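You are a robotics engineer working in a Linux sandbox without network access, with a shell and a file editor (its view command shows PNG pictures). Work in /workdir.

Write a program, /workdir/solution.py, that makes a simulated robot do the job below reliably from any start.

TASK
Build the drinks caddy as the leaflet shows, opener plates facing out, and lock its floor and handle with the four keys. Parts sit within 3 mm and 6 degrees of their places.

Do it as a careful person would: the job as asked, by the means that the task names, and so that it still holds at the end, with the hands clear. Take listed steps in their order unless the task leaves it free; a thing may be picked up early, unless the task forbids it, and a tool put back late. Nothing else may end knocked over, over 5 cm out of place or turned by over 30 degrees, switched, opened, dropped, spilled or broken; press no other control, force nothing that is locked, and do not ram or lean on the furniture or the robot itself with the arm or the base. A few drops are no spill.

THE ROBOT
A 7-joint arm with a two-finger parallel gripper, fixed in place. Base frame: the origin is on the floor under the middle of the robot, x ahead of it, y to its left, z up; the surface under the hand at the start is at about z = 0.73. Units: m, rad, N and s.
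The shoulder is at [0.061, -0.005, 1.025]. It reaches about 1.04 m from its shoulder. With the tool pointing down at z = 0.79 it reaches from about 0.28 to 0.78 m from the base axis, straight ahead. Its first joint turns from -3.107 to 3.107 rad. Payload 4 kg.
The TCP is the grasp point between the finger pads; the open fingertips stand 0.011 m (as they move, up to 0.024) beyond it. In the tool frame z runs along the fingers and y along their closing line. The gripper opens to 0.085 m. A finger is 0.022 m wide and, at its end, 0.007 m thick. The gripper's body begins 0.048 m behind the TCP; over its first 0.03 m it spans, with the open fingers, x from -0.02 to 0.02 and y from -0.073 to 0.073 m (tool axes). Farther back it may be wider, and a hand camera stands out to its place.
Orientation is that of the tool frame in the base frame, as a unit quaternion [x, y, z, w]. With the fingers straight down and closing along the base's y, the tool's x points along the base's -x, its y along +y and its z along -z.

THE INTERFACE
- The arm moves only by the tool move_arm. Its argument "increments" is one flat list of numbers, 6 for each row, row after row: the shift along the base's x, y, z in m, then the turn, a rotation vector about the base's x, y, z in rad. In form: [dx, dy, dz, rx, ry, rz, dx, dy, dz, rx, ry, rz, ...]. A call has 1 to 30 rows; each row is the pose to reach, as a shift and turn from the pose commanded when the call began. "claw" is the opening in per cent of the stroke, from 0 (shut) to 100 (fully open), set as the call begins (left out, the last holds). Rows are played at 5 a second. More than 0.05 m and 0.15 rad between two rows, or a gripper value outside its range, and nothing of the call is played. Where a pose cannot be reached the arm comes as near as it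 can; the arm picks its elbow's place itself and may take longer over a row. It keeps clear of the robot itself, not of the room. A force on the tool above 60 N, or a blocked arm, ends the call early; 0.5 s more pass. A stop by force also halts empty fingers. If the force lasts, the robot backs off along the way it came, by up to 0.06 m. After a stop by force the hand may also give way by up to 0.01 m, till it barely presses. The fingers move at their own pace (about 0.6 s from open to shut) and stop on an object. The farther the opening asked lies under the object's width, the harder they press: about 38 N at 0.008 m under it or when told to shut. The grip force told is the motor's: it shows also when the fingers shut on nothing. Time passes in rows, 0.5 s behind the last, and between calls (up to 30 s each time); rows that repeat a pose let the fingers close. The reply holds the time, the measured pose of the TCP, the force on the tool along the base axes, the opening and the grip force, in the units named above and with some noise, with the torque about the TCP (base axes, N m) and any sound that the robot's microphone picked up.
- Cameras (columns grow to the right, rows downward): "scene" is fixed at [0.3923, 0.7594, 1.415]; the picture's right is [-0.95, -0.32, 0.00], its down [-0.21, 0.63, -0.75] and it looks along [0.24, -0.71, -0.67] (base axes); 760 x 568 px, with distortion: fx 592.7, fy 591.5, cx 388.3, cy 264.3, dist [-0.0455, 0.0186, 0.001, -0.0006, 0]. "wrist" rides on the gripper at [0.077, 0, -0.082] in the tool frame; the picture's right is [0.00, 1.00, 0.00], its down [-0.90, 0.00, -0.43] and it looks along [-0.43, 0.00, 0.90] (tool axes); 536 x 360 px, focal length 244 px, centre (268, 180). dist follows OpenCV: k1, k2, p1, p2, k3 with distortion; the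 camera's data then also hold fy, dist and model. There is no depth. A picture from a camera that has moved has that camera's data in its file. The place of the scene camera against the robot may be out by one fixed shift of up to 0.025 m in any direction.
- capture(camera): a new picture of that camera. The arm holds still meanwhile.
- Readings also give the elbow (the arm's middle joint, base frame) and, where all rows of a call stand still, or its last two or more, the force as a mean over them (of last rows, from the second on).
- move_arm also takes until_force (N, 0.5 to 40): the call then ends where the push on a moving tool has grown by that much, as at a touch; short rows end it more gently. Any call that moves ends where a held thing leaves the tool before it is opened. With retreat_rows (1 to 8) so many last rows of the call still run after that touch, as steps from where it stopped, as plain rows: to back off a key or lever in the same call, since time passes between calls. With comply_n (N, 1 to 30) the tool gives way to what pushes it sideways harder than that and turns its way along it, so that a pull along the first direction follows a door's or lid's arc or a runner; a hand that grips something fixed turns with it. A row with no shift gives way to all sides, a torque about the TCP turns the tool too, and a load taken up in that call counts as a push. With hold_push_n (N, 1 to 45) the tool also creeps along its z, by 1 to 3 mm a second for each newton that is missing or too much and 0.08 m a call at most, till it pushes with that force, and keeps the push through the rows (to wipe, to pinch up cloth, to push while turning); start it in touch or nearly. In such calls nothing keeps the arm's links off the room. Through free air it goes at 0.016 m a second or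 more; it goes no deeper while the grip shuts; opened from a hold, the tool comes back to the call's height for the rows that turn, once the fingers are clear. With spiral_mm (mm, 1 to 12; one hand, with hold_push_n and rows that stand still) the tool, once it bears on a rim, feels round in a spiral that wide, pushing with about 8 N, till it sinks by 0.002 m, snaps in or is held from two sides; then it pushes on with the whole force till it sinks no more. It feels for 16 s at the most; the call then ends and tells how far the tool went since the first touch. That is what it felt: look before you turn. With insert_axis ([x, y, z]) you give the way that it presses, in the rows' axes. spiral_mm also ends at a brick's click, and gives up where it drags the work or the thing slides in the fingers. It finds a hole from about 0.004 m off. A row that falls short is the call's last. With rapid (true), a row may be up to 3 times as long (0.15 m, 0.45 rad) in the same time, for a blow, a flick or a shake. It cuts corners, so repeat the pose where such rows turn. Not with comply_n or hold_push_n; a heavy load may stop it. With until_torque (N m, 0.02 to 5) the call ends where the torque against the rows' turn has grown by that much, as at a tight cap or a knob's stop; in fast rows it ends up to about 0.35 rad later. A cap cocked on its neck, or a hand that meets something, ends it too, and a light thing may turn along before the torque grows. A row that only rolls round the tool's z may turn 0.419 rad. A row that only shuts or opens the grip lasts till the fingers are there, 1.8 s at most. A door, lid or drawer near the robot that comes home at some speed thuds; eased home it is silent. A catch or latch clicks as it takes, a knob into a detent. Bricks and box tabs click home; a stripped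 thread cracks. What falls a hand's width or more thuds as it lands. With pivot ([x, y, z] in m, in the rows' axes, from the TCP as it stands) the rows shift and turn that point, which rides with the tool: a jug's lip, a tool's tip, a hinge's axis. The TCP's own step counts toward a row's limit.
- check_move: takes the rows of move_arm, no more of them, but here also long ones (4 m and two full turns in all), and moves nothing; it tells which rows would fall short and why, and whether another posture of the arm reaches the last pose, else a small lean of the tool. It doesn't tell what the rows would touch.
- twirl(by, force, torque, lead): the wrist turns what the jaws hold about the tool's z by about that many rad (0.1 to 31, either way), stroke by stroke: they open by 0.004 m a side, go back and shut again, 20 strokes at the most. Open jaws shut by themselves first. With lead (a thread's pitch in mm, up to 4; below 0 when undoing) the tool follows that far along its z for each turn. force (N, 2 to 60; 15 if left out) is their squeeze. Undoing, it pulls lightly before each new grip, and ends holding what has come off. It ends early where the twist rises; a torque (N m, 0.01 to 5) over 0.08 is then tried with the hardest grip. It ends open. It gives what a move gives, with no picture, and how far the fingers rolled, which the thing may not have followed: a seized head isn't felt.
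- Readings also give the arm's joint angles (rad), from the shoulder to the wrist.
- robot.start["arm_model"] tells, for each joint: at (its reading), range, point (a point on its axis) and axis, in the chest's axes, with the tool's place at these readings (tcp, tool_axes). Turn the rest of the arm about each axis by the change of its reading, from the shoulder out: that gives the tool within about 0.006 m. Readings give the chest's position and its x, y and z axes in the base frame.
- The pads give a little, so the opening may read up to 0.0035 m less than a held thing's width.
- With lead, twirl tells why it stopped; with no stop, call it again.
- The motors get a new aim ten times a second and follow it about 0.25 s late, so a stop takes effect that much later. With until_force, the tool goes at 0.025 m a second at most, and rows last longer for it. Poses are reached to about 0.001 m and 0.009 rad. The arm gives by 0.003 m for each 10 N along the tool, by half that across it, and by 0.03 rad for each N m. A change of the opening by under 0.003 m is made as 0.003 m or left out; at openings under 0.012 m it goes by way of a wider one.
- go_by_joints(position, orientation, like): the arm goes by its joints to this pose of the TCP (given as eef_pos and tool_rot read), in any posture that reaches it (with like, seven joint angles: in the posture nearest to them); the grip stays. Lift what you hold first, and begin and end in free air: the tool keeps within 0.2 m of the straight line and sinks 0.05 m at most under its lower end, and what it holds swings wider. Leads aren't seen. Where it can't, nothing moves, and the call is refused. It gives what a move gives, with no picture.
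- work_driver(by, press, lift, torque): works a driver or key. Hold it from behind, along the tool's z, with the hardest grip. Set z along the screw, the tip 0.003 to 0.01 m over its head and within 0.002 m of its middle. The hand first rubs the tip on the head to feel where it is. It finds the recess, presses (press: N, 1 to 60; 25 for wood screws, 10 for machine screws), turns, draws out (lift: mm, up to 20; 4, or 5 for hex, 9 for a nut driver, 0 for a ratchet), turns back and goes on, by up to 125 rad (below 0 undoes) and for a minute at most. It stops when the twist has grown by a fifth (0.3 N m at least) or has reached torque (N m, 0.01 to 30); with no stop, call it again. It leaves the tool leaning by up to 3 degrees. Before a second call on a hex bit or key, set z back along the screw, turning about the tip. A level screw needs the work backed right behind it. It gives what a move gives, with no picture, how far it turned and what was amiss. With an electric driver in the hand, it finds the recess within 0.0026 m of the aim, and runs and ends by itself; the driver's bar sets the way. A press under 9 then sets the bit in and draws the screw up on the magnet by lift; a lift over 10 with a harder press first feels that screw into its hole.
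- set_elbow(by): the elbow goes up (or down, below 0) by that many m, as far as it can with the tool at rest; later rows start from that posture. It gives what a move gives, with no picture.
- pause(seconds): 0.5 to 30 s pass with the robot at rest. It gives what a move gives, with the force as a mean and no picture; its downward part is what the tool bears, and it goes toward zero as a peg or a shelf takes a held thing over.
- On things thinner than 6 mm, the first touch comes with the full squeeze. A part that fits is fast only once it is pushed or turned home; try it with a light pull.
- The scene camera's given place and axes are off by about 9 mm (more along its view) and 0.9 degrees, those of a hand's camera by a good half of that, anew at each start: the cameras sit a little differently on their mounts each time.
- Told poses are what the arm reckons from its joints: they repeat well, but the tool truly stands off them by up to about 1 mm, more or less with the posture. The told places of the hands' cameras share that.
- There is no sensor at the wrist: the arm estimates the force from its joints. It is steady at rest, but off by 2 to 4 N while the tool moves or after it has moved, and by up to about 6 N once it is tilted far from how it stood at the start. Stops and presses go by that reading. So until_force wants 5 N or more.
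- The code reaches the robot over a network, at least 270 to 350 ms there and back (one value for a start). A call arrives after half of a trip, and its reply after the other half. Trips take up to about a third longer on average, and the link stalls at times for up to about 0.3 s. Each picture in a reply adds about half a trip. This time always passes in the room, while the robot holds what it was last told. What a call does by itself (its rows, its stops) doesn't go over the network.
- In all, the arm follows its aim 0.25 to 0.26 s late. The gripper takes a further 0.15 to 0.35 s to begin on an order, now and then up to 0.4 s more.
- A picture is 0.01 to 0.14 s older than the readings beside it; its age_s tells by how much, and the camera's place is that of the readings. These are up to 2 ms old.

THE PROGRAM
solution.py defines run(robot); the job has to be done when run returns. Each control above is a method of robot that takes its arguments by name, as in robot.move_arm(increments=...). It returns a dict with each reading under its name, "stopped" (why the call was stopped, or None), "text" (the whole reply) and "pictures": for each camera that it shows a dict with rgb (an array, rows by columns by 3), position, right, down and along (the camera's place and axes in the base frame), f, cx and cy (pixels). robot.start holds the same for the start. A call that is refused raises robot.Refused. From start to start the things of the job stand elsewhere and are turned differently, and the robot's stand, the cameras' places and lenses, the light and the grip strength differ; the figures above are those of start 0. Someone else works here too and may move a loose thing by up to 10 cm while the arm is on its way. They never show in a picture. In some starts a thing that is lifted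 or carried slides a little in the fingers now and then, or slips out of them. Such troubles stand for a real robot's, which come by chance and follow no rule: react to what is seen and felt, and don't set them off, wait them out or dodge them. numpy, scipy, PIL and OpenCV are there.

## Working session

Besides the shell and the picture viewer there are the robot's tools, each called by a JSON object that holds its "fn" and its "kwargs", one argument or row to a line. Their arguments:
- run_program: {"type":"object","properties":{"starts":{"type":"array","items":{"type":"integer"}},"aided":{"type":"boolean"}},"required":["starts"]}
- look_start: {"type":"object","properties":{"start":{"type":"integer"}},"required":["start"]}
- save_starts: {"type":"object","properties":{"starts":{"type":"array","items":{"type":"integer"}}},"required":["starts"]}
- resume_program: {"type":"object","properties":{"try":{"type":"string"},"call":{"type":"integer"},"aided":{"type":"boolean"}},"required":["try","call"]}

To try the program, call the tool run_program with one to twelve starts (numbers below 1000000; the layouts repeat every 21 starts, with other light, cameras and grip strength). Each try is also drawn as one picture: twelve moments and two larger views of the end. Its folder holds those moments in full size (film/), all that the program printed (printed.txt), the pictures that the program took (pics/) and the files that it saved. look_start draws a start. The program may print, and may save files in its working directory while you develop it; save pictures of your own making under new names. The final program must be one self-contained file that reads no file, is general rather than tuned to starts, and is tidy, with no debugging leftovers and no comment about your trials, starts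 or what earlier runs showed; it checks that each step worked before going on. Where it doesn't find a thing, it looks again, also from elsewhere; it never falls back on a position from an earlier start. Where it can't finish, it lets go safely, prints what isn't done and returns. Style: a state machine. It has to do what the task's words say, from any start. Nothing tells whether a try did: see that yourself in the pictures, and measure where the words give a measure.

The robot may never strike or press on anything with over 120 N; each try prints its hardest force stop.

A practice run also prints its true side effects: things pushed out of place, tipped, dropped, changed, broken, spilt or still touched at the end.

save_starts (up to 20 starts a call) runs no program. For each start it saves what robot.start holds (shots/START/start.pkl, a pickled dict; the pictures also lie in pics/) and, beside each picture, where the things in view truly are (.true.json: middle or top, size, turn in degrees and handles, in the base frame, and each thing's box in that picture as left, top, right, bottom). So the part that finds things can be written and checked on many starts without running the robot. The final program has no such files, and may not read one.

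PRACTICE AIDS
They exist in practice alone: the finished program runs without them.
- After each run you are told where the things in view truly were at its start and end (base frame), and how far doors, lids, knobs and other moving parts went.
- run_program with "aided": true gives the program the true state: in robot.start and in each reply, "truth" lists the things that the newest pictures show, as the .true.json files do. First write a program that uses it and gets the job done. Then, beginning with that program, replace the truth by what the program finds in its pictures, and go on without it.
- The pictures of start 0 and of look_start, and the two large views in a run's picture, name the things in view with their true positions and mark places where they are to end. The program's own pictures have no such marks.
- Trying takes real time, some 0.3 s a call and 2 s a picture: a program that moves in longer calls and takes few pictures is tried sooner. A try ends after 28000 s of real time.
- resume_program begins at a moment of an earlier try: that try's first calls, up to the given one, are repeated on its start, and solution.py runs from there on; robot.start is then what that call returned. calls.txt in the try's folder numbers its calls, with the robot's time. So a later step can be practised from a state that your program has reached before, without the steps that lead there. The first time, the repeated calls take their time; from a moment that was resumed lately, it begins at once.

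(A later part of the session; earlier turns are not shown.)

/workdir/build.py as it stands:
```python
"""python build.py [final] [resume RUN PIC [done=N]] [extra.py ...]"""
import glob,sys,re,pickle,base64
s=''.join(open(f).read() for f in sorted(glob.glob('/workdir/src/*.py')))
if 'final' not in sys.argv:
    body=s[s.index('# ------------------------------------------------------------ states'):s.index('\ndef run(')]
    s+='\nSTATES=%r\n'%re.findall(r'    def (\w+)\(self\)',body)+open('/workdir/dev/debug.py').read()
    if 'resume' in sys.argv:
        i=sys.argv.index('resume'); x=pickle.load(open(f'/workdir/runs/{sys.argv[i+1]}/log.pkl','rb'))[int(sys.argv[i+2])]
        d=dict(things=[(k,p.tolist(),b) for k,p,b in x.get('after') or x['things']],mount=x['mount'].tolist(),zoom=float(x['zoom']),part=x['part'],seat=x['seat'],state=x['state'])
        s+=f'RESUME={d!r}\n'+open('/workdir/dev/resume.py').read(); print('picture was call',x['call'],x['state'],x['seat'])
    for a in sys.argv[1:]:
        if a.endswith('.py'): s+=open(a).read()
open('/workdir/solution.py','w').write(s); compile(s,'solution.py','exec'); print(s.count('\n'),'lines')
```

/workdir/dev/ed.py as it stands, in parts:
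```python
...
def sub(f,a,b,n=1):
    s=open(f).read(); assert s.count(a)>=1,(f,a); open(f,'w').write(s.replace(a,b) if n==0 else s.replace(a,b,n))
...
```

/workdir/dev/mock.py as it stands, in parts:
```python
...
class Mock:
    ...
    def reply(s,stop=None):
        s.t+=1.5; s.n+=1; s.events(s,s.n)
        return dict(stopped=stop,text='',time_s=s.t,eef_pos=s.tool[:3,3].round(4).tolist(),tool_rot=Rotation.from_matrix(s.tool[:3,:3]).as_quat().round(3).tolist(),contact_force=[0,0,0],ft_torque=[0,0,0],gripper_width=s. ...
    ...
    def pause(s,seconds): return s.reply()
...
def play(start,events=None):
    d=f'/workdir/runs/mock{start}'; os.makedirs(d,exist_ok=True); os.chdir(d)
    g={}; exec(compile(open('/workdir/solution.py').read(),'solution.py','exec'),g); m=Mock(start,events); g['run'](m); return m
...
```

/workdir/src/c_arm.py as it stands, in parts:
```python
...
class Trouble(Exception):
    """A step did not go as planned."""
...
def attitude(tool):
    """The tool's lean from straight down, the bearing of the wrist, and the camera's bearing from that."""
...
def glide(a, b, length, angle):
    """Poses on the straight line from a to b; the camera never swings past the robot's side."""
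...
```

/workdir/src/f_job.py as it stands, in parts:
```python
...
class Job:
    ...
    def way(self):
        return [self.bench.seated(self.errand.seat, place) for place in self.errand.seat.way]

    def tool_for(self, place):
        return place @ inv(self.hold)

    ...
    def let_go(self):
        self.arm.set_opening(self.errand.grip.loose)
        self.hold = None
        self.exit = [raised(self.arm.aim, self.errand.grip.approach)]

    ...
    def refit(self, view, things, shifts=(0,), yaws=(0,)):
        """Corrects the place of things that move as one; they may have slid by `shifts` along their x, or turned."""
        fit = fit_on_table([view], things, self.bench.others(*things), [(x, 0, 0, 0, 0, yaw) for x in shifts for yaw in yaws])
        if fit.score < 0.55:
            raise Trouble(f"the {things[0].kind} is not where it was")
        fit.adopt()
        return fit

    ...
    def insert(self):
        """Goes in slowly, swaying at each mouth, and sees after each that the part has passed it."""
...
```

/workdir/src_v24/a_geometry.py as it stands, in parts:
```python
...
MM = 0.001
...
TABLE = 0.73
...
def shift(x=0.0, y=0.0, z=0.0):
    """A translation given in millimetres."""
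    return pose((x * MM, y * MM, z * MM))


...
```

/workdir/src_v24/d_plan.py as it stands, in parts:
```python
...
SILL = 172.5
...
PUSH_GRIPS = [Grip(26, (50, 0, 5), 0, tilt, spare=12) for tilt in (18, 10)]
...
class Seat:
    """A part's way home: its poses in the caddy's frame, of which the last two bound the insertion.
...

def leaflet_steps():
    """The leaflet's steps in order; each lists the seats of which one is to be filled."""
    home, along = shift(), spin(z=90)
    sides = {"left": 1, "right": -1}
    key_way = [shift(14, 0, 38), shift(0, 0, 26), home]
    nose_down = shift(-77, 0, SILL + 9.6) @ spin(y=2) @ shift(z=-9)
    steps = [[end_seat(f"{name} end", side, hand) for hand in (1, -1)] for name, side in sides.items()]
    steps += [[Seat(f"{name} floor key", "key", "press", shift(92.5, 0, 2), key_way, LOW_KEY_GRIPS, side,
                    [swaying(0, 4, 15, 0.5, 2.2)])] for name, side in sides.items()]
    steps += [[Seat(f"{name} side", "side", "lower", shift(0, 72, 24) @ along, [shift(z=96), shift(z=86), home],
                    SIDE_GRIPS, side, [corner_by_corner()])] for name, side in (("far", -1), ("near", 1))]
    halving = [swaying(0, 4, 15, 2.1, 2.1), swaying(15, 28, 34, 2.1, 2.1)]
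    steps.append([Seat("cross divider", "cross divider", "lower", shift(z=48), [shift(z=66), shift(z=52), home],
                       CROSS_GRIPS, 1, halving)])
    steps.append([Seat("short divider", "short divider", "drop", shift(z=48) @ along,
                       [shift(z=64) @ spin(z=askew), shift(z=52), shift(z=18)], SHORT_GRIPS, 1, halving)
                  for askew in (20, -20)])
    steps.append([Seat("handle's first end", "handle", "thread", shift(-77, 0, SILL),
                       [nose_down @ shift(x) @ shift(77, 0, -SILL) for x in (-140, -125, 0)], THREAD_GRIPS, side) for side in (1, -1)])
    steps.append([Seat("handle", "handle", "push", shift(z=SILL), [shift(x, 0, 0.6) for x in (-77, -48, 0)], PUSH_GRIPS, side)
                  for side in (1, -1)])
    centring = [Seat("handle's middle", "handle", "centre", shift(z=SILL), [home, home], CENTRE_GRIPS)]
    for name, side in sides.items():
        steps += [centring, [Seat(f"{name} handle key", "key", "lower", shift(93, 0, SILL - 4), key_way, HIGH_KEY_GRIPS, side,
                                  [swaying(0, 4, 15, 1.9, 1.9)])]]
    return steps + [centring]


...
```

```bash
cd /workdir && sed -n 331,630p src/f_job.py; cat dev/debug.py
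```

```text
    def list_things(self):
        """Finds every part; one that has fallen or was moved is looked at again from near by."""
        bench, held = self.bench, self.held()
        doubtful = [t for t in take_stock(bench, self.views, held) if self.calibrated or nearest_rest(t)[0]]
        for thing in doubtful:
            for bearing in (-50, 50):
                self.look_over([thing.place[:2, 3] - 0.04 * turn([0, 0, bearing * DEG])[:2, 0]], 0.95, bearing, 15)
        if doubtful:
            bench.things = bench.others(*doubtful)
            take_stock(bench, self.views, held)
        if not self.calibrated:
            self.look_over([bench.frame[:2, 3] + (0.03, 0)], 0.95, 0, 10)
            calibrate(self.views, bench.built[0], bench.others(*bench.built))
            centre_fingers(self.views)
            self.calibrated = True
        self.views, self.searches = [], 0
        return self.reseat if held else self.choose

    def choose(self):
        if not self.bench.steps:
            return self.inspect
        if self.bench.steps[0][0].manner == "centre":
            return self.gauge
        self.errand = self.bench.next_errand()
        return self.approach

    def approach(self):
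        part, grip, flip = self.errand.part, self.errand.grip, self.errand.flip
        part.place = part.place @ flip
        self.unwind()
        self.follow(self.route(raised(part.place @ grip.tool, grip.approach), grip.wide), grip.wide)
        view = self.arm.look()
        if self.errand.seat.manner == "push":
            with suppress(Trouble):
                self.refit_caddy(view)
        self.refit(view, self.bench.built if self.errand.seat.manner == "centre" else [part],
                   yaws=(0, -10, 10) if part.kind == "key" else (0,))
        self.arm.settle(raised(part.place @ grip.tool, grip.approach))
        return self.take

    def take(self):
        part, manner = self.errand.part, self.errand.seat.manner
        self.exit, self.tries = [self.arm.aim], 0
        if self.arm.feel(-UP, [self.errand.grip.approach], [5], 12):
            raise Trouble(f"the fingers met something at the {part.kind}")
        way = self.way()
        self.close()
        if manner == "drag":
            self.slide(way[-1:], 5)
            return self.leave
        if manner == "slide" and max(apart(part.place, way[-1])) < 36:
            return self.slide_end
        return {"push": self.align, "centre": self.centre_handle}.get(manner, self.lift)

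    def lift(self):
        self.arm.move(raised(self.arm.aim, 35), 0.012)
        self.check_hold()
        return self.carry

    def carry(self):
        self.bring(self.way()[0])
        return {"park": self.park, "slide": self.stand_end}.get(self.errand.seat.manner, self.align)

    def park(self):
        self.refit_hold(self.arm.look())
        self.arm.settle(self.tool_for(self.way()[0]))
        self.touch_down(32)
        self.errand.part.parkings += 1
        return self.leave

    def leave(self):
        """Lets go of a part that stands on the table, and sees that it stays there."""
        part = self.errand.part
        self.withdraw()
        part.place = settled(part)
        self.refit(self.arm.look(), [part])
        return self.choose

    def reseat(self):
        """Stands a part that sits badly in the fingers on the table, and takes it anew."""
        if self.errand.seat.manner == "park":
            return self.set_down
        spot = self.bench.resting_spot(self.errand.part, 0, [self.present_grip(), self.errand.grip])
        self.bring(raised(spot, 32))
        self.touch_down(32)
        self.regrip(self.arm.look())
        return self.lift

    def set_down(self):
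        """Puts the held part down at the nearest spot with room."""
        part = self.errand.part
        self.bring(raised(self.bench.resting_spot(part, nearest_rest(part)[0], [self.present_grip()]), 32))
        self.touch_down(32)
        return self.leave

    def stand_end(self):
        """Stands the end on the table before its tenon and takes it anew, so that it is truly upright."""
        self.sight()
        self.arm.settle(self.tool_for(self.way()[0]), self.leads().mean(0))
        self.touch_down(32)
        view = self.arm.look()
        self.refit_caddy(view)
        self.regrip(view)
        return self.hook_end

    def hook_end(self):
        """Lays one wall of the mortise against the tenon and swings the other wall round its corner."""
        seat, before = self.errand.seat, self.bench.frame
        self.exit = [self.arm.aim, raised(self.arm.aim, 35)]
        moves = [(117, 3.5, 9), (107.3, 3.5, 9), (107.3, -1.5, 9), (105, -2.3, 0), (98, -1.6, -0.7)]
        self.slide([before @ seat.mirror @ end_askew(seat.hand, *move) for move in moves], 1.5)
        self.refit_caddy(self.arm.look(), (0, -10 * seat.mirror[0, 0]))
        if abs((inv(before) @ self.bench.frame)[0, 3]) < 4 * MM:
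            return self.slide_end
        self.retry(f"the {seat.name} does not go on its tenon")
        self.slide([self.errand.part.place @ shift(10)], 2)
        return self.hook_end

    def slide_end(self):
        self.slide([self.bench.frame @ self.errand.seat.home @ shift(x) for x in (26, -5)], 3)
        return self.release

    def align(self):
        self.sight()
        if self.errand.seat.manner != "push" and not self.hold_serves():
            self.retry(f"the {self.errand.part.kind} keeps sliding in the fingers")
            return self.reseat
        a, b = NUDGES[self.tries]
        nudge = shift(0, b, a) if self.errand.part.kind == "handle" else shift(a, b, 0)
        self.exit = [self.arm.aim]
        for _ in range(3):
            target, lead = self.tool_for(self.way()[1] @ nudge), self.leads().mean(0)
            error = np.linalg.norm(apply(target, lead) - apply(self.arm.tool, lead)) / MM
            self.arm.settle(target, lead)
            if error < 2 or self.errand.seat.manner == "drop":
                break
            self.sight()
        return self.enter_hole if self.errand.part.kind == "handle" else self.insert

    def enter_hole(self):
        """Feels for the hole with the handle's tip; an end that leans away shows that the tip is blocked."""
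        entry = self.arm.aim
        self.exit = [entry] + self.exit
        before = self.shortfall()
        self.advance(straight(0, 4, 1) + creeping(4, 14, 2.2 if self.tries else 1.5) + creeping(14, 18), entry, 10)
        lean = self.sight_hole((0, 6, 12))
        depth = before - self.shortfall(lean) - 4
        print("    gone", round(depth, 1), "lean", round(lean, 1))
        if depth > 6:
            return self.thread if self.errand.seat.manner == "thread" else self.push_through
        self.retry(f"the {self.errand.seat.name} does not go in")
        self.arm.move(entry, 0.005)
        return self.reseat if self.errand.seat.manner == "thread" and self.tries == 3 else self.align

    def thread(self):
        """Slides the handle nose down, so that it cannot bind, until it balances in the first end."""
        stroke, before = self.shortfall(), self.bench.frame
        while stroke > 2 and apart(before, self.bench.frame)[0] < 25:
            self.advance(straight(0, min(stroke, 25), 2), self.arm.aim, 12)
            stroke = self.shortfall(self.sight_hole((0, 8, 16, 24)))
            print("    short", round(stroke, 1))
            left = self.shortfall()
            self.arm.settle(self.tool_for(self.way()[-1] @ shift(-left)), apply(self.hold, (left * MM, 0, 9 * MM)))
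        if stroke > 2:
            raise Trouble("the handle binds in the first end")
        self.arm.move(self.tool_for(raised(self.bench.frame @ self.errand.seat.home, 0.5)), 0.002)
        return self.release

    def push_through(self):
        self.advance(creeping(0, self.shortfall()), self.arm.aim, 12)
        self.withdraw()
        self.bench.steps.pop(0)
        return self.choose

    def gauge(self):
        """Measures from above how evenly the handle stands out of the ends."""
        bench = self.bench
        view = self.look_from(overhead(*bench.frame[:2, 3], 1.14, heading(bench.frame) / DEG - 90))
        riders = bench.riders()
        self.refit(view, [t for t in bench.built if t not in riders], np.linspace(-24, 24, 7))
        self.refit(view, riders, np.linspace(-24, 24, 7))
        offset = (inv(bench.frame) @ bench.fitted("handle")[0].place)[0, 3] / MM
        print("    short", round(offset, 1))
        if abs(offset) < (1.2 if self.shifts < 3 else 2.5):
            self.shifts = 0
            bench.steps.pop(0)
            return self.choose
        self.shifts += 1
        if self.shifts > 6:
            raise Trouble("the handle does not come to the middle")
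        self.errand = bench.next_errand()
        return self.approach

    def centre_handle(self):
        rows = [(x, y, z + 0.6, 0) for x, y, z, _ in creeping(0, self.shortfall())]
        self.advance(rows + [(rows[-1][0], 0, 0, 0)], self.arm.aim, 12)
        self.withdraw()
        return self.choose

    def insert(self):
        """Goes in slowly, swaying at each mouth, and sees after each that the part has passed it."""
        seat, kind = self.errand.seat, self.errand.part.kind
        start, home = self.way()[-2:]
        length = apart(start, home)[0]
        clear, depth, passed = self.arm.aim, 0.0, True
        self.exit = [clear] + self.exit
        if seat.manner == "press":
            self.advance([(0, -x, 0, 0) for x in range(1, 5)], clear, 15)
        entry = self.arm.aim
        for rows in seat.stages if kind != "key" or self.tries else []:
            passed, depth = self.advance(rows, entry, 15), rows[-1][0]
            if passed and kind != "key" and seat.manner != "drop":
                self.refit_hold(self.arm.look())
                passed = self.entered(depth - 3.5)
            if not passed:
                break
        if passed:
            if seat.manner != "drop":
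                rows = straight(0, 10, 1.5) if depth == 0 else []
                self.advance(rows + straight(max(depth, 10), length - 4, 5) + straight(length - 4, length + 3, 1.5), entry, 15)
            if self.entered(length - 3.5):
                return self.release
        self.retry(f"the {seat.name} does not go in")
        self.arm.move(entry, 0.008)
        self.arm.move(clear)
        return self.reseat if self.tries % 3 == (1 if seat.manner == "drop" else 0) else self.align

    def release(self):
        part, seat = self.errand.part, self.errand.seat
        self.withdraw(self.tool_for(self.way()[0]) if part.kind == "key" else None)
        part.place = self.bench.seated(seat, seat.home)
        return self.check

    def check(self):
        """Sees that the part has stayed in its seat, if need be from above too."""
        view = self.arm.look()
        if not self.is_seated(view) and not self.is_seated(self.look_from(overhead(*self.bench.frame[:2, 3], 1.1, 40))):
            raise Trouble(f"the {self.errand.seat.name} is not in its place")
        if self.errand.part not in self.bench.built:
            self.bench.built.append(self.errand.part)
        self.bench.steps.pop(0)
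        return self.choose

    def inspect(self):
        """Looks at the finished caddy from both ends; the hand stays high above it."""
        bench = self.bench
        self.look_over([apply(bench.frame, (x, 0, 0))[:2] for x in (-0.17, 0.17)], 1.14)
        fits = [Fit(self.views, [t], Solids(bench.others(t)), t.place, [2, 2, 1.5, 1, 1, 2], {0: 3, 1: 3}) for t in bench.built]
        print("    seated", [(round(f.score, 2), f.count) for f in fits])
        amiss = [fit.things[0].kind for fit in fits if fit.count > 20 and fit.score < 0.4]
        print(f"Not sure of the {', '.join(amiss)}." if amiss else "Done: the caddy is built and locked.")

    def recover(self):
        """Backs out into free air, to look the table over again."""
        if self.hold is not None:
            self.arm.set_opening(0)
            if not self.holding():
                self.bench.things = [t for t in self.bench.things if t is not self.errand.part or t in self.bench.built]
                self.let_go()
            elif self.errand.seat.manner in ("push", "centre", "drag") or self.errand.part.place[2, 3] < TABLE + 2 * MM:
                self.let_go()
        exits, self.exit, self.tries = self.exit, [], 0
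        for place in exits:
            self.arm.play(glide(self.arm.aim, place, 0.01, 0.05))
        return self.search

    def give_up(self):
        """Puts down what the hand holds, draws back, and tells what is left."""
        for action in (self.recover, self.set_down, self.recover):
            with suppress(Trouble, self.arm.robot.Refused):
                if self.hold is not None or action != self.set_down:
                    action()
        with suppress(Trouble, self.arm.robot.Refused):
            if self.hold is not None:
                self.arm.feel(-UP, [400], [4], 7)
                self.withdraw()
            self.arm.move(drawn_in(raised(self.arm.aim, max(1.04 - self.arm.aim[2, 3], 0) / MM)))
        left = ", ".join(seats[0].name for seats in self.bench.steps if seats[0].manner != "centre")
        print(f"Not done, because {self.last_trouble}. Still to be put in: {left or 'nothing'}.")


def run(robot):
    job = Job(robot)
    state, setbacks = job.begin, 0
    for _ in range(MOST_STATES):
        try:
            state = state()
        except Exception as trouble:
            setbacks += 1
            job.last_trouble = trouble
            state = job.recover
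        if state is None:
            return
        if setbacks > MOST_SETBACKS:
            break
    job.give_up()


# ================================================================ development only
import pickle, time, traceback
np.set_printoptions(precision=2, suppress=True, linewidth=200)
_F=open('dbg.txt','w'); _print=print
def print(*a): _print(*a,file=_F); _F.flush()
LOG = []; TRUTH = {}; JOB = [None]; NCALL = [0]; LAST = [None]
def _kind(n): return n.replace('caddy ','').replace('tusk ','').replace('end rack','rack').replace('board rack','rack')
def _tplace(t):
    k=_kind(t['name']); p=on_table(*t['centre'][:2],t['yaw']*DEG); p[2,3]=t['foot_top_z'][0]
    if t['name']=='end rack': p=p@spin(z=180)
    if k=='leaflet': p=p@spin(z=90)@shift(-96.5)
    return p
def TRUTH_THINGS():
    return [Thing(_kind(t['name']),_tplace(t)) for t in TRUTH.values() if _kind(t['name']) in SHAPES]
class Spy:
    def __init__(s,r): s.r=r; s.start=r.start; s.Refused=r.Refused; s.t=0
    def rot(s,r):
        R=Rotation.from_quat(r['tool_rot']); d=(R*s.__dict__.get('R',R).inv()).as_rotvec()/DEG; s.R=R; return d.round(1)
    def __getattr__(s,n):
        def f(**k):
            r=getattr(s.r,n)(**k); NCALL[0]+=1
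            if NCALL[0]>1000: print('>> too many calls'); raise SystemExit
            if n=='capture':
                LAST[0]=r.get('truth')
                j=JOB[0]
                for t in r.get('truth') or []:
                    if 'yaw' in t and 'size' in t:
                        if j.calibrated and _kind(t['name']) in SHAPES and t['tilt']>20 and t['foot_top_z'][0]<0.76: print(f"    ?? {t['name']} lies at {t['centre']} yaw {t['yaw']} tilt {t['tilt']}")
                        elif j.calibrated and _kind(t['name']) in SHAPES:
                            q=_tplace(t); pc=r['pictures'][k['camera']]
                            tool=pose(pc['position'],np.c_[pc['right'],pc['down'],pc['along']])@inv(CAMERA_MOUNT)
                            d=min([apart(tool@j.hold if j.hold is not None and o is j.errand.part else o.place,q)[0] for o in j.bench.things if o.kind==_kind(t['name'])] or [0])
                            if d>4.5+6*(t['name']=='caddy leaflet')+9*any(o.kind=='short divider' for o in j.bench.built): print(f"    ?? {t['name']} is {d:.0f} mm off the model: {t['centre']} yaw {t['yaw']} tilt {t['tilt']}")
                LOG.append(dict(picture=r['pictures'][k['camera']],camera=k['camera'],opening=j.arm.opening,mount=j.arm.lens.mount,zoom=j.arm.lens.zoom,truth=r.get('truth'),call=NCALL[0],
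                    things=[(t.kind,t.place.copy(),t in j.bench.built) for t in j.bench.things],hold=j.hold,
                    part=j.bench.things.index(j.errand.part) if j.errand and j.errand.part in j.bench.things else None,state=getattr(j,'dbg',''),seat=j.errand and j.errand.seat.name))
                print(f'    [{NCALL[0]}] picture {len(LOG)-1}')
                if j.errand and 'handle' in j.errand.seat.name and j.dbg not in('approach','carry','check'): _relative(('end','handle','key'))
            elif n!='check_move':
                s.t=r['time_s']
                inc=np.reshape(k.get('increments',[0]*6),(-1,6))
                print(f"    [{NCALL[0]}] {r['time_s']:.0f}s {n[:4]} {len(inc)} {inc[-1]/Fit.UNIT} {' '.join(f'{a[0]}{b:.0f}' for a,b in k.items() if a in('claw','until_force'))} -> {r['eef_pos']} R{s.rot(r)} F{r['contact_force']} T{r['ft_torque']} w{r['gripper_width']*1000:.1f} el{r['elbow'][2]:.2f} q{np.round(r['joint angles'][:3],1)} {(r['stopped'] or '')[:60]}")
            return r
        return f
def _wrap(cls,name):
    f=getattr(cls,name)
    def g(self,*a,**k):
        r=f(self,*a,**k)
        if r is not None and hasattr(r,'score'):
            print(f'    {name} {r.things[0].kind} x{len(r.things)} score {r.score:.2f} n{r.count} off {r.offset}')
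            LOG[-1]['after']=[(t.kind,t.place.copy(),t in self.bench.built) for t in self.bench.things]
        return r
    setattr(cls,name,g)
for _n in ('refit','refit_hold'): _wrap(Job,_n)
def _relative(only=None):
    T=[t for t in LAST[0] or [] if 'yaw' in t and 'size' in t]; fl=[t for t in T if t['name']=='caddy floor']
    if not fl: return
    p=_tplace(fl[0]); p=p@HALF_TURN if p[1,0]<0 else p
    o=f"  truth floor {fl[0]['centre']} {fl[0]['yaw']} t{fl[0]['tilt']}:"
    for t in T:
        q=inv(p)@_tplace(t)
        if t is not fl[0] and np.abs(q[:2,3]).max()<0.135 and _kind(t['name']) not in('key block','rack') and (not only or (_kind(t['name']) in only and (t['name']!='tusk key' or q[2,3]>0.1))): o+=f" {_kind(t['name'])}{(q[:3,3]/MM).round(0).astype(int).tolist()}/{heading(q)/DEG:.0f}/t{t['tilt']}"
    print(o)
def _state(name):
    f=getattr(Job,name)
    def g(self):
        self.dbg=name; JOB[0]=self
        e=self.errand
        print(f"  {name}" if name!='approach' else f"== {e.seat.name}: {e.part.kind} at {e.part.place[:3,3].round(3).tolist()} merit {e.merit:.1f} grip {to_step(e.grip.tool)[:3]/MM} z {e.grip.tool[:3,2]}")
        try: r=f(self)
        except Trouble as t: print('!! trouble in',name,':',t); raise
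        except Exception: print('!! CRASH',traceback.format_exc()); raise
        if name in('check','gauge','inspect'): _relative()
        if name=='list_things': print('    stock',[(t.kind,nearest_rest(t)[0],t.place[:3,3].round(3).tolist()) for t in self.bench.things if nearest_rest(t)[0]])
        return r
    setattr(Job,name,g)
for _n in STATES: _state(_n)
_run=run
def run(robot):
    t0=time.process_time()
    try: _run(Spy(robot))
    except SystemExit: pass
    except Exception: _print(traceback.format_exc()[-600:]); print(traceback.format_exc())
    finally:
        for x in LOG: x['picture']=dict(x['picture'],rgb=cv2.imencode('.png',x['picture']['rgb'])[1])
        pickle.dump(LOG,open('log.pkl','wb')); print('cpu',round(time.process_time()-t0))
        _print(''.join(l for l in open('dbg.txt') if l.startswith(('Not','Done','>>')))[-500:])
```

```bash
cd /workdir && cat dev/ed.py && cat dev/mock.py && cat s.sh d.sh && cat dev/resume.py && cat dev/lib.py && cat dev/show.py
```

```text
import re
def sub(f,a,b,n=1):
    s=open(f).read(); assert s.count(a)>=1,(f,a); open(f,'w').write(s.replace(a,b) if n==0 else s.replace(a,b,n))
def cut(f,a,z,b):
    s=open(f).read(); i=s.index(a); j=s.index(z,i); open(f,'w').write(s[:i]+b+s[j:])
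A,B,C,D,E,F=[f'/workdir/src/{x}.py' for x in 'a_geometry b_vision c_arm d_plan e_find f_job'.split()]
"""crude offline stand-in: kinematic arm, flat-shaded renderer, parts stick to the hand"""
import sys,os,pickle,numpy as np,cv2
from scipy.spatial import HalfspaceIntersection, ConvexHull
import lib
from lib import *
COL={'floor':(235,195,140),'end':(150,105,55),'side':(225,185,125),'cross divider':(95,40,35),'short divider':(235,205,150),'handle':(235,210,160),'key':(90,60,50),'rack':(110,90,75),'key block':(120,100,85),'leaflet':(255,250,240),'hand':(35,35,35)}
def render(cam,things,f=244.1,S=1):
    W,H=536,360; im=np.zeros((H,W,3),np.float32); im[:]=(125,130,135); Z=np.full((H,W),9.,np.float32)
    for t in things:
        M=inv(cam)@t.place; sols=t.shape.solids[:9] if t.kind=='hand' else t.shape.solids
        for planes,pts in sols:
            P=apply(M,pts); 
            if P[:,2].max()<0.01: continue
            u=P[:,:2]/np.maximum(P[:,2:],0.005)*f+(268,180)
            x0,y0=np.clip(np.floor(u.min(0)),0,(W,H)).astype(int); x1,y1=np.clip(np.ceil(u.max(0))+1,0,(W,H)).astype(int)
            if x1<=x0 or y1<=y0: continue
            n=planes[:,:3]@M[:3,:3].T; d=planes[:,3]+n@M[:3,3]
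            X,Y=np.meshgrid((np.arange(x0,x1)-268)/f,(np.arange(y0,y1)-180)/f); R=np.stack([X,Y,np.ones_like(X)],-1).astype(np.float32)
            k=R@n.T.astype(np.float32); k[np.abs(k)<1e-9]=1e-9; tt=d.astype(np.float32)/k
            en=np.where(k<0,tt,0); i=en.argmax(-1); en=en.max(-1); le=np.where(k>0,tt,9).min(-1)
            m=(en<le)&(en>0)&(en<Z[y0:y1,x0:x1]); nw=planes[:,:3]@t.place[:3,:3].T
            sh=(0.62+0.38*nw[:,2]+0.13*nw[:,0]+0.07*nw[:,1])[i]
            if t.kind in('floor','handle','key block'):
                L=apply(inv(M),R*en[...,None])/MM
                for hx in ((-92.5,92.5) if t.kind!='key block' else (-66,-22,22,66)): sh=np.where((abs(L[...,0]-hx)<6.1)&(abs(L[...,1])<6.1),0.15,sh)
            Z[y0:y1,x0:x1][m]=en[m]; im[y0:y1,x0:x1][m]=sh[m][:,None]*COL[t.kind]
    return np.clip(cv2.GaussianBlur(im,(0,0),0.8)+np.random.randn(H,W,3)*1.5,0,255).astype(np.uint8)
class Mock:
    class Refused(Exception): pass
    def __init__(s,start,events=None):
        V,s.T=load(survey_logs()[start]); s.tool=pose((0.5,0.1,1.02),DOWN); s.w=85.2; s.held=None; s.t=0; s.events=events or (lambda m,n:None); s.n=0
        s.start=s.reply(); s.start['truth']=s.truth(); s.worst=99
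    def truth(s):
        nm={'floor':'caddy floor'}; out=[]
        for t in s.T:
            p=t.place@shift(96.5)@spin(z=-90) if t.kind=='leaflet' else t.place
            out.append(dict(name=nm.get(t.kind,t.kind),centre=p[:3,3].round(4).tolist(),yaw=heading(p)/DEG,size=0,tilt=round(np.degrees(np.arccos(min(p[2,2],1)))),foot_top_z=[p[2,3],0]))
        return out
    def reply(s,stop=None):
        s.t+=1.5; s.n+=1; s.events(s,s.n)
        return dict(stopped=stop,text='',time_s=s.t,eef_pos=s.tool[:3,3].round(4).tolist(),tool_rot=Rotation.from_matrix(s.tool[:3,:3]).as_quat().round(3).tolist(),contact_force=[0,0,0],ft_torque=[0,0,0],gripper_width=s.w/1000,gripper_force=0,elbow=[0,0,1.4],pictures={})
    def go_by_joints(s,position,orientation,like): s.tool=pose(position,Rotation.from_quat(orientation).as_matrix()); return s.reply()
    def pause(s,seconds): return s.reply()
    def grip(s,w):
        if s.held and w>s.w:
            p=s.held.place
            if s.held.kind=='short divider' and 0.78<p[2,3]<0.8: p[2,3]=0.778
            if apart(p,settled(s.held))[0]<3: s.held.place=settled(s.held)
            fl=[t for t in s.T if t.kind=='floor'][0]
            for st in leaflet_steps():
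                for se in st:
                    for f in (np.eye(4),HALF_TURN):
                        for f2 in (np.eye(4),HALF_TURN):
                            h=fl.place@f@se.home@f2
                            if se.kind==s.held.kind and max(apart(h,s.held.place))<(1.5 if se.kind=='handle' else 7): s.held.place=h
            s.held=None
        if w<s.w and not s.held:
            for t in s.T:
                ys=np.arange(-s.w/2,s.w/2,0.1); inside=np.zeros(len(ys),bool)
                for dx in (-8,0,8):
                  for dz in (3,9):
                    P=apply(s.tool,np.c_[ys*0+dx,ys,ys*0+finger_swing(s.w)[1]-dz]*MM)
                    for pl in Solids([t]).planes: inside|=((P@pl[:,:3].T-pl[:,3]).max(1)<0)
                if inside.any() and np.ptp(ys[inside])>w:
                    t.place=pose(-s.tool[:3,1]*(ys[inside].max()+ys[inside].min())/2*MM)@t.place
                    H=inv(s.tool)@t.place; a=H[:3,np.abs(H[1,:3]).argmax()]; a=a*np.sign(a[1]); c=shift(z=finger_swing(s.w)[1]-6)
                    H=c@pose(rotation=turn(np.cross(a,[0,1,0])))@inv(c)@H; t.place=s.tool@H
                    s.held=t; s.H=H; s.w=min((6,8,11,18,26,28,48,50,72),key=lambda x:abs(x-np.ptp(ys[inside])+0.7)); return
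        if not s.held: s.w=w
    def move_arm(s,increments,claw=None,until_force=None,**k):
        R=np.reshape(increments,(-1,6)); assert 1<=len(R)<=30
        d=np.diff(np.vstack([np.zeros(6),R]),axis=0)
        if np.linalg.norm(d[:,:3],axis=1).max()>0.05: raise s.Refused('long row')
        if claw is not None: s.grip(claw*0.852)
        t0=s.tool; other=Solids([t for t in s.T if t is not s.held]+[TABLE_TOP])
        for r in R:
            new=stepped(t0,r)
            if reach_margin(new)<-3: print('MOCK out of reach',s.n,reach_margin(new))
            g=other.gap(bare_hand(round(s.w)),new)/MM
            if g<0 and not until_force: print('MOCK hand hits',s.n,round(g,1))
            if s.held:
                p=new@s.H; low=min(q[:,2].min() for q in Solids([Thing(s.held.kind,p)]).points)
                if low<TABLE-1e-5 and until_force and r[2]<-1e-3:
                    s.tool=raised(new,(TABLE-low)/MM); s.held.place=s.tool@s.H; return s.reply('force')
                fl=[t for t in s.T if t.kind=='floor'][0]; q=(inv(fl.place)@p)[:3,3]/MM
                home={'key':2 if q[2]<100 else 168.3,'side':24,'cross divider':48}.get(s.held.kind)
                if home and until_force and r[2]<-1e-3 and abs(q[0])<100 and abs(q[1])<80 and q[2]<home:
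                    s.tool=raised(new,home-q[2]); s.held.place=s.tool@s.H; return s.reply('force')
                s.held.place=p
            s.tool=new
        return s.reply()
    def capture(s,camera):
        cam=s.tool@CAMERA_MOUNT; s.n+=1
        rgb=render(cam@from_step(np.array([2,-3,4,.2,-.3,.2])*Fit.UNIT),s.T+[Thing('hand',s.tool,hand_shape(s.w))])
        return dict(truth=s.truth(),pictures={'wrist':dict(rgb=rgb,position=cam[:3,3],right=cam[:3,0],down=cam[:3,1],along=cam[:3,2],f=244.1,cx=268,cy=180)})
def play(start,events=None):
    d=f'/workdir/runs/mock{start}'; os.makedirs(d,exist_ok=True); os.chdir(d)
    g={}; exec(compile(open('/workdir/solution.py').read(),'solution.py','exec'),g); m=Mock(start,events); g['run'](m); return m
if __name__=='__main__':
    for a in sys.argv[1:]: t0=time.time(); m=play(int(a)); print('mock',a,m.n,'calls',round(time.time()-t0),'s')
#!/bin/bash
# s.sh run : short story of each try
for d in /workdir/runs/$1*; do echo "--- $(basename $d): $(grep -E "^==|!!|^Not|^Done|^>>" $d/dbg.txt | sed 's/: [a-z ]* at \[.*/;/; s/^== //; s/.s spot on the table/-park/; s/left /L/; s/right /R/; s/floor key/fk/; s/handle key/hk/; s/ divider//; s/trouble in //; s/ the / /g; s/handle.s first end/h1/; s/handle.s middle/hm/' | uniq -c | sed 's/^ *1 //' | tr -s ' ' | tr '\n' ' ' | cut -c1-${2:-700})"; done
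#!/bin/bash
# d.sh run pattern lines-after [lines-before]
grep -B${4:-0} -A${3:-30} -m1 -- "$2" /workdir/runs/$1/dbg.txt | tr -s ' ' | sed 's/\[ /[/g; s/ \]/]/g; s/ -\?0\. / 0 /g; s/ -\?0\. / 0 /g; s/ R\[[^]]*\]//; s/ el[0-9.]* q\[[^]]*\]//; s/ el[0-9.]*//; s/stopped in row/stop/; s/ the force on the tool.*/ force/; s/ move / m/; s/^ //' | ( [ -n "$T" ] && cat || sed 's/ T\[[^]]*\]//' ) | sed -E 's/([0-9]\.[0-9])[0-9]( |\])/\1\2/g' | cut -c1-${W:-170}
def _resume(self):
    """resume just after a check or leave picture"""
    JOB[0]=self; R=RESUME; b=self.bench
    LOG.extend([dict(picture=dict(rgb=np.zeros((2,2,3),np.uint8)))]*9)
    b.things=[Thing(k,np.array(p)) for k,p,_ in R['things']]
    b.built=[t for t,x in zip(b.things,R['things']) if x[2]]
    b.ground=Ground()
    self.arm.lens.mount=np.array(R['mount']); self.arm.lens.zoom=R['zoom']
    if R['state']=='check':
        if b.things[R['part']] not in b.built: b.built.append(b.things[R['part']])
        while b.steps.pop(0)[0].name!=R['seat']: pass
    return self.choose
Job.survey=_resume
import glob,pickle,time,sys
for f in sorted(glob.glob('/workdir/src/*.py')): exec(compile(open(f).read(),f,'exec'))
np.set_printoptions(precision=2,suppress=True,linewidth=200)
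TABLE_TOP = Thing("table", on_table(0.6, 0, 0), Shape().solid(2, rectangle(-600, 600, -1200, 1200), -90, 0, 3000))
def survey_logs():
    out={}
    for d in glob.glob('/workdir/runs/00[678]_start*')+glob.glob('/workdir/runs/*_svy*'):
        out[int(d.split('start')[1])]=d
    return dict(sorted(out.items()))
def load(d):
    L=pickle.load(open(d+'/log.pkl','rb'))
    T={}
    for x in L:
        for t in x.get('truth') or []:
            if 'yaw' in t and 'size' in t: T[(t['name'],tuple(t['centre']))]=t
    things=[]
    for t in T.values():
        k=t['name'].replace('caddy ','').replace('tusk ','').replace('end rack','rack').replace('board rack','rack')
        if k not in SHAPES: continue
        p=on_table(*t['centre'][:2],t['yaw']*DEG); p[2,3]=t['foot_top_z'][0]
        if t['name']=='end rack': p=p@spin(z=180)
        if k=='leaflet': p=p@spin(z=90)@shift(-96.5)
        things.append(Thing(k,p))
    ln=Lens(); V=[View(x['pictures']['wrist'],x['gripper_width']*1000,ln) for x in L[1:] if 'wrist' in x['pictures']]
    return V,things
def draw(view,things,others=(),sc=2,box=None):
    im=cv2.resize(view.rgb,None,fx=sc,fy=sc,interpolation=cv2.INTER_CUBIC).clip(0,255); im=((im/255)**0.8*255).astype(np.uint8)
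    for t in things:
        g=Samples(view,[t],Solids([o for o in list(things)+list(others) if o is not t and o.kind!='hand']),3)
        if not g.count: continue
        ok=g.match(np.zeros(g.count),0.8)[1]>0.2
        for u,o in zip(g.pixels,ok): cv2.circle(im,tuple(np.rint(((u+0.5)*sc-0.5)*16).astype(int).tolist()),14,(0,255,0) if o else (255,0,255),-1,cv2.LINE_AA,4)
    if box: im=im[box[1]*sc:box[3]*sc,box[0]*sc:box[2]*sc]
    return im
def sheet(ims,W=2150,name='/workdir/pics/a.png'):
    x=y=h=0; pl=[]
    for im in ims:
        if x+im.shape[1]>W: x=0;y+=h+2;h=0
        pl.append((x,y)); x+=im.shape[1]+2; h=max(h,im.shape[0])
    M=np.zeros((y+h,max(a+im.shape[1] for (a,b),im in zip(pl,ims)),3),np.uint8)
    for (a,b),im in zip(pl,ims): M[b:b+im.shape[0],a:a+im.shape[1]]=im
    cv2.imwrite(name,M[...,::-1])
def _kind(n): return n.replace('caddy ','').replace('tusk ','').replace('end rack','rack').replace('board rack','rack')
def _tplace(t):
    k=_kind(t['name']); p=on_table(*t['centre'][:2],t['yaw']*DEG); p[2,3]=t['foot_top_z'][0]
    if t['name']=='end rack': p=p@spin(z=180)
    if k=='leaflet': p=p@spin(z=90)@shift(-96.5)
    return p
def cache_surveys():
    out={}
    for f in sorted(glob.glob('/workdir/runs/0*/log.pkl')):
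        d=f.split('/')[-2]; st=int(d.split('start')[1])
        try: L=pickle.load(open(f,'rb'))
        except Exception: continue
        if len(L)<9 or 'picture' not in L[0] or L[7].get('state')!='survey': continue
        T={}
        for x in L[:9]:
            for t in x.get('truth') or []:
                if 'yaw' in t and 'size' in t: T[(t['name'],tuple(t['centre']))]=t
        if not T: continue
        out[st]=dict(pics=[(x['picture'],x['opening']) for x in L[:9]],truth=list(T.values()),mount=L[8]['mount'],zoom=L[8].get('zoom',1.0),run=d)
    pickle.dump(out,open('/workdir/dev/surveys.pkl','wb')); return out
def view_of(pic,op,ln):
    rgb=pic['rgb']; return View(dict(pic,rgb=cv2.imdecode(rgb,1) if rgb.ndim<3 else rgb),op,ln)
def survey(st,cal=False,_c={}):
    if not _c: _c.update(pickle.load(open('/workdir/dev/surveys.pkl','rb')))
    if st is None: return sorted(_c)
    s=_c[st]; ln=Lens()
    if cal: ln.mount,ln.zoom=s['mount'],s['zoom']
    return [view_of(p,o,ln) for p,o in s['pics']],[Thing(_kind(t['name']),_tplace(t)) for t in s['truth'] if _kind(t['name']) in SHAPES]

def stub_ground(T):
    p=Solids([t for t in T if t.kind!='leaflet']).cloud[:,:2]
    return Ground(np.ones(CELLS,np.uint8),p.min(0),np.vstack([p]+[t.place[:2,3] for t in T if t.kind=='leaflet']).max(0))
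def layouts(_c={}):
    """layout -> (things, ground) from true places and the real ground map"""
    import os
    f='/workdir/dev/layouts.pkl'
    if not os.path.exists(f):
        out={}
        for lay in range(21):
            S=[s for s in survey(None) if s%21==lay]
            if S: V,T=survey(S[-1],True)
            elif lay in survey_logs(): V,T=load(survey_logs()[lay])
            else: continue
            g=Survey(V[:8]).ground(T); out[lay]=([(t.kind,t.place) for t in T],g.cells,g.low,g.high); print(lay,len(T))
        pickle.dump(out,open(f,'wb'))
    return {k:([Thing(*t) for t in v[0]],Ground(*v[1:])) for k,v in pickle.load(open(f,'rb')).items()}
from lib import *
def entries(run):
    L=pickle.load(open(f"/workdir/runs/{run}"+'/log.pkl','rb')) if '/' not in run else pickle.load(open(run,'rb'))
    for x in L: x['picture']['rgb']=cv2.imdecode(x['picture']['rgb'],1)
    return L
def view_of(x):
    ln=Lens(); ln.mount=x['mount']; ln.zoom=x.get('zoom',1); return View(x['picture'],x['opening'],ln)
def things_of(x,key='after'): return [Thing(k,p) for k,p,b in x.get(key) or x['things']]
if __name__=='__main__':
    run=sys.argv[1]; L=entries(run+'/' if 0 else run); ims=[]; sc=2 if len(sys.argv)<=6 else 1
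    for a in sys.argv[2:]:
        x=L[int(a.rstrip('rb'))]; v=view_of(x)
        ims.append(draw(v,[] if a[-1]=='r' else things_of(x,'things' if a[-1]=='b' else 'after'),sc=sc))
    sheet(ims)
```

```bash
cd /workdir/dev && cat > e11.py <<'EOF'
from ed import *
sub(F,'''        self.refit(view, [t for t in bench.built if t not in riders], np.linspace(-24, 24, 7))
        self.refit(view, riders, np.linspace(-24, 24, 7))
''','''        self.refit(view, [t for t in bench.built if t not in riders], np.linspace(-40, 40, 11))
        self.refit(view, riders, np.linspace(-48, 48, 13))
''')
sub(F,'''        self.shifts += 1
        if self.shifts > 6:
            raise Trouble("the handle does not come to the middle")
''','''        self.shifts += 1
        if self.shifts > 6:
            raise Trouble("the handle does not come to the middle")
        if abs(offset) > 39:
            bench.steps.insert(0, PUSH_SEATS)
''')
sub(D,'''    steps.append([Seat("handle", "handle", "push", shift(z=SILL), [shift(x, 0, 0.6) for x in (-77, -48, 0)], PUSH_GRIPS, side)
                  for side in (1, -1)])
''','''    steps.append(PUSH_SEATS)
''')
sub(D,'''def leaflet_steps():''','''PUSH_SEATS = [Seat("handle", "handle", "push", shift(z=SILL), [shift(x, 0, 0.6) for x in (-77, -48, 0)], PUSH_GRIPS, side)
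              for side in (1, -1)]


def leaflet_steps():''')
sub(F,'''            elif self.errand.seat.manner in ("push", "centre", "drag") or self.errand.part.place[2, 3] < TABLE + 2 * MM:
                self.let_go()
''','''            elif self.errand.seat.manner == "push":
                self.arm.play(glide(self.arm.aim, self.tool_for(self.way()[0]), 0.004, 0.02), until_force=15)
                self.errand.part.place = self.arm.tool @ self.hold
                self.let_go()
            elif self.errand.seat.manner in ("centre", "drag") or self.errand.part.place[2, 3] < TABLE + 2 * MM:
                self.let_go()
''')
sub('mock.py',"elbow=[0,0,1.4],pictures={})","elbow=[0,0,1.4],pictures={},**{'joint angles':[attitude(s.tool)[1],0,0,0,0,0,0]})")
sub('mock.py',"    def pause(s,seconds)","    def set_elbow(s,by): return s.reply()\n    def pause(s,seconds)")
EOF
python e11.py && cd .. && python build.py && cd dev && export OMP_NUM_THREADS=1 && (timeout 550 python mock.py 3 > m3.txt 2>&1 & timeout 550 python mock.py 9 > m9.txt 2>&1; wait); tail -n 5 m3.txt m9.txt; grep -E '^==|!!' ../runs/mock3/dbg.txt | cut -c1-60 | tail -n 30
```

```text
2238 lines
==> m3.txt <==
MOCK hand hits 119 -0.9
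MOCK hand hits 140 -0.8
Done: the caddy is built and locked.

mock 3 358 calls 45 s

==> m9.txt <==
MOCK hand hits 115 -0.7
MOCK hand hits 133 -0.3
Done: the caddy is built and locked.

mock 9 345 calls 44 s
== handle's spot on the table: handle at [0.693, 0.16, 0.73]
== key's spot on the table: key at [0.616, -0.029, 0.73] mer
== left end: end at [0.564, 0.386, 0.738] merit 8.8 grip [  
== right end: end at [0.535, -0.097, 0.738] merit 9.0 grip [
== left floor key: key at [0.606, -0.048, 0.73] merit 5.9 gr
== right floor key: key at [0.42, -0.076, 0.73] merit 5.8 gr
== far side: side at [0.555, 0.441, 0.738] merit 8.6 grip [-
== near side: side at [0.528, -0.153, 0.738] merit 8.7 grip 
== cross divider: cross divider at [0.547, 0.492, 0.738] mer
== short divider: short divider at [0.521, -0.204, 0.738] me
== handle's first end: handle at [0.686, 0.052, 0.73] merit 
== handle: handle at [0.572, 0.066, 0.902] merit 8.4 grip [4
== left handle key: key at [0.433, -0.036, 0.73] merit 6.5 g
== right handle key: key at [0.399, 0.427, 0.73] merit 6.3 g
```

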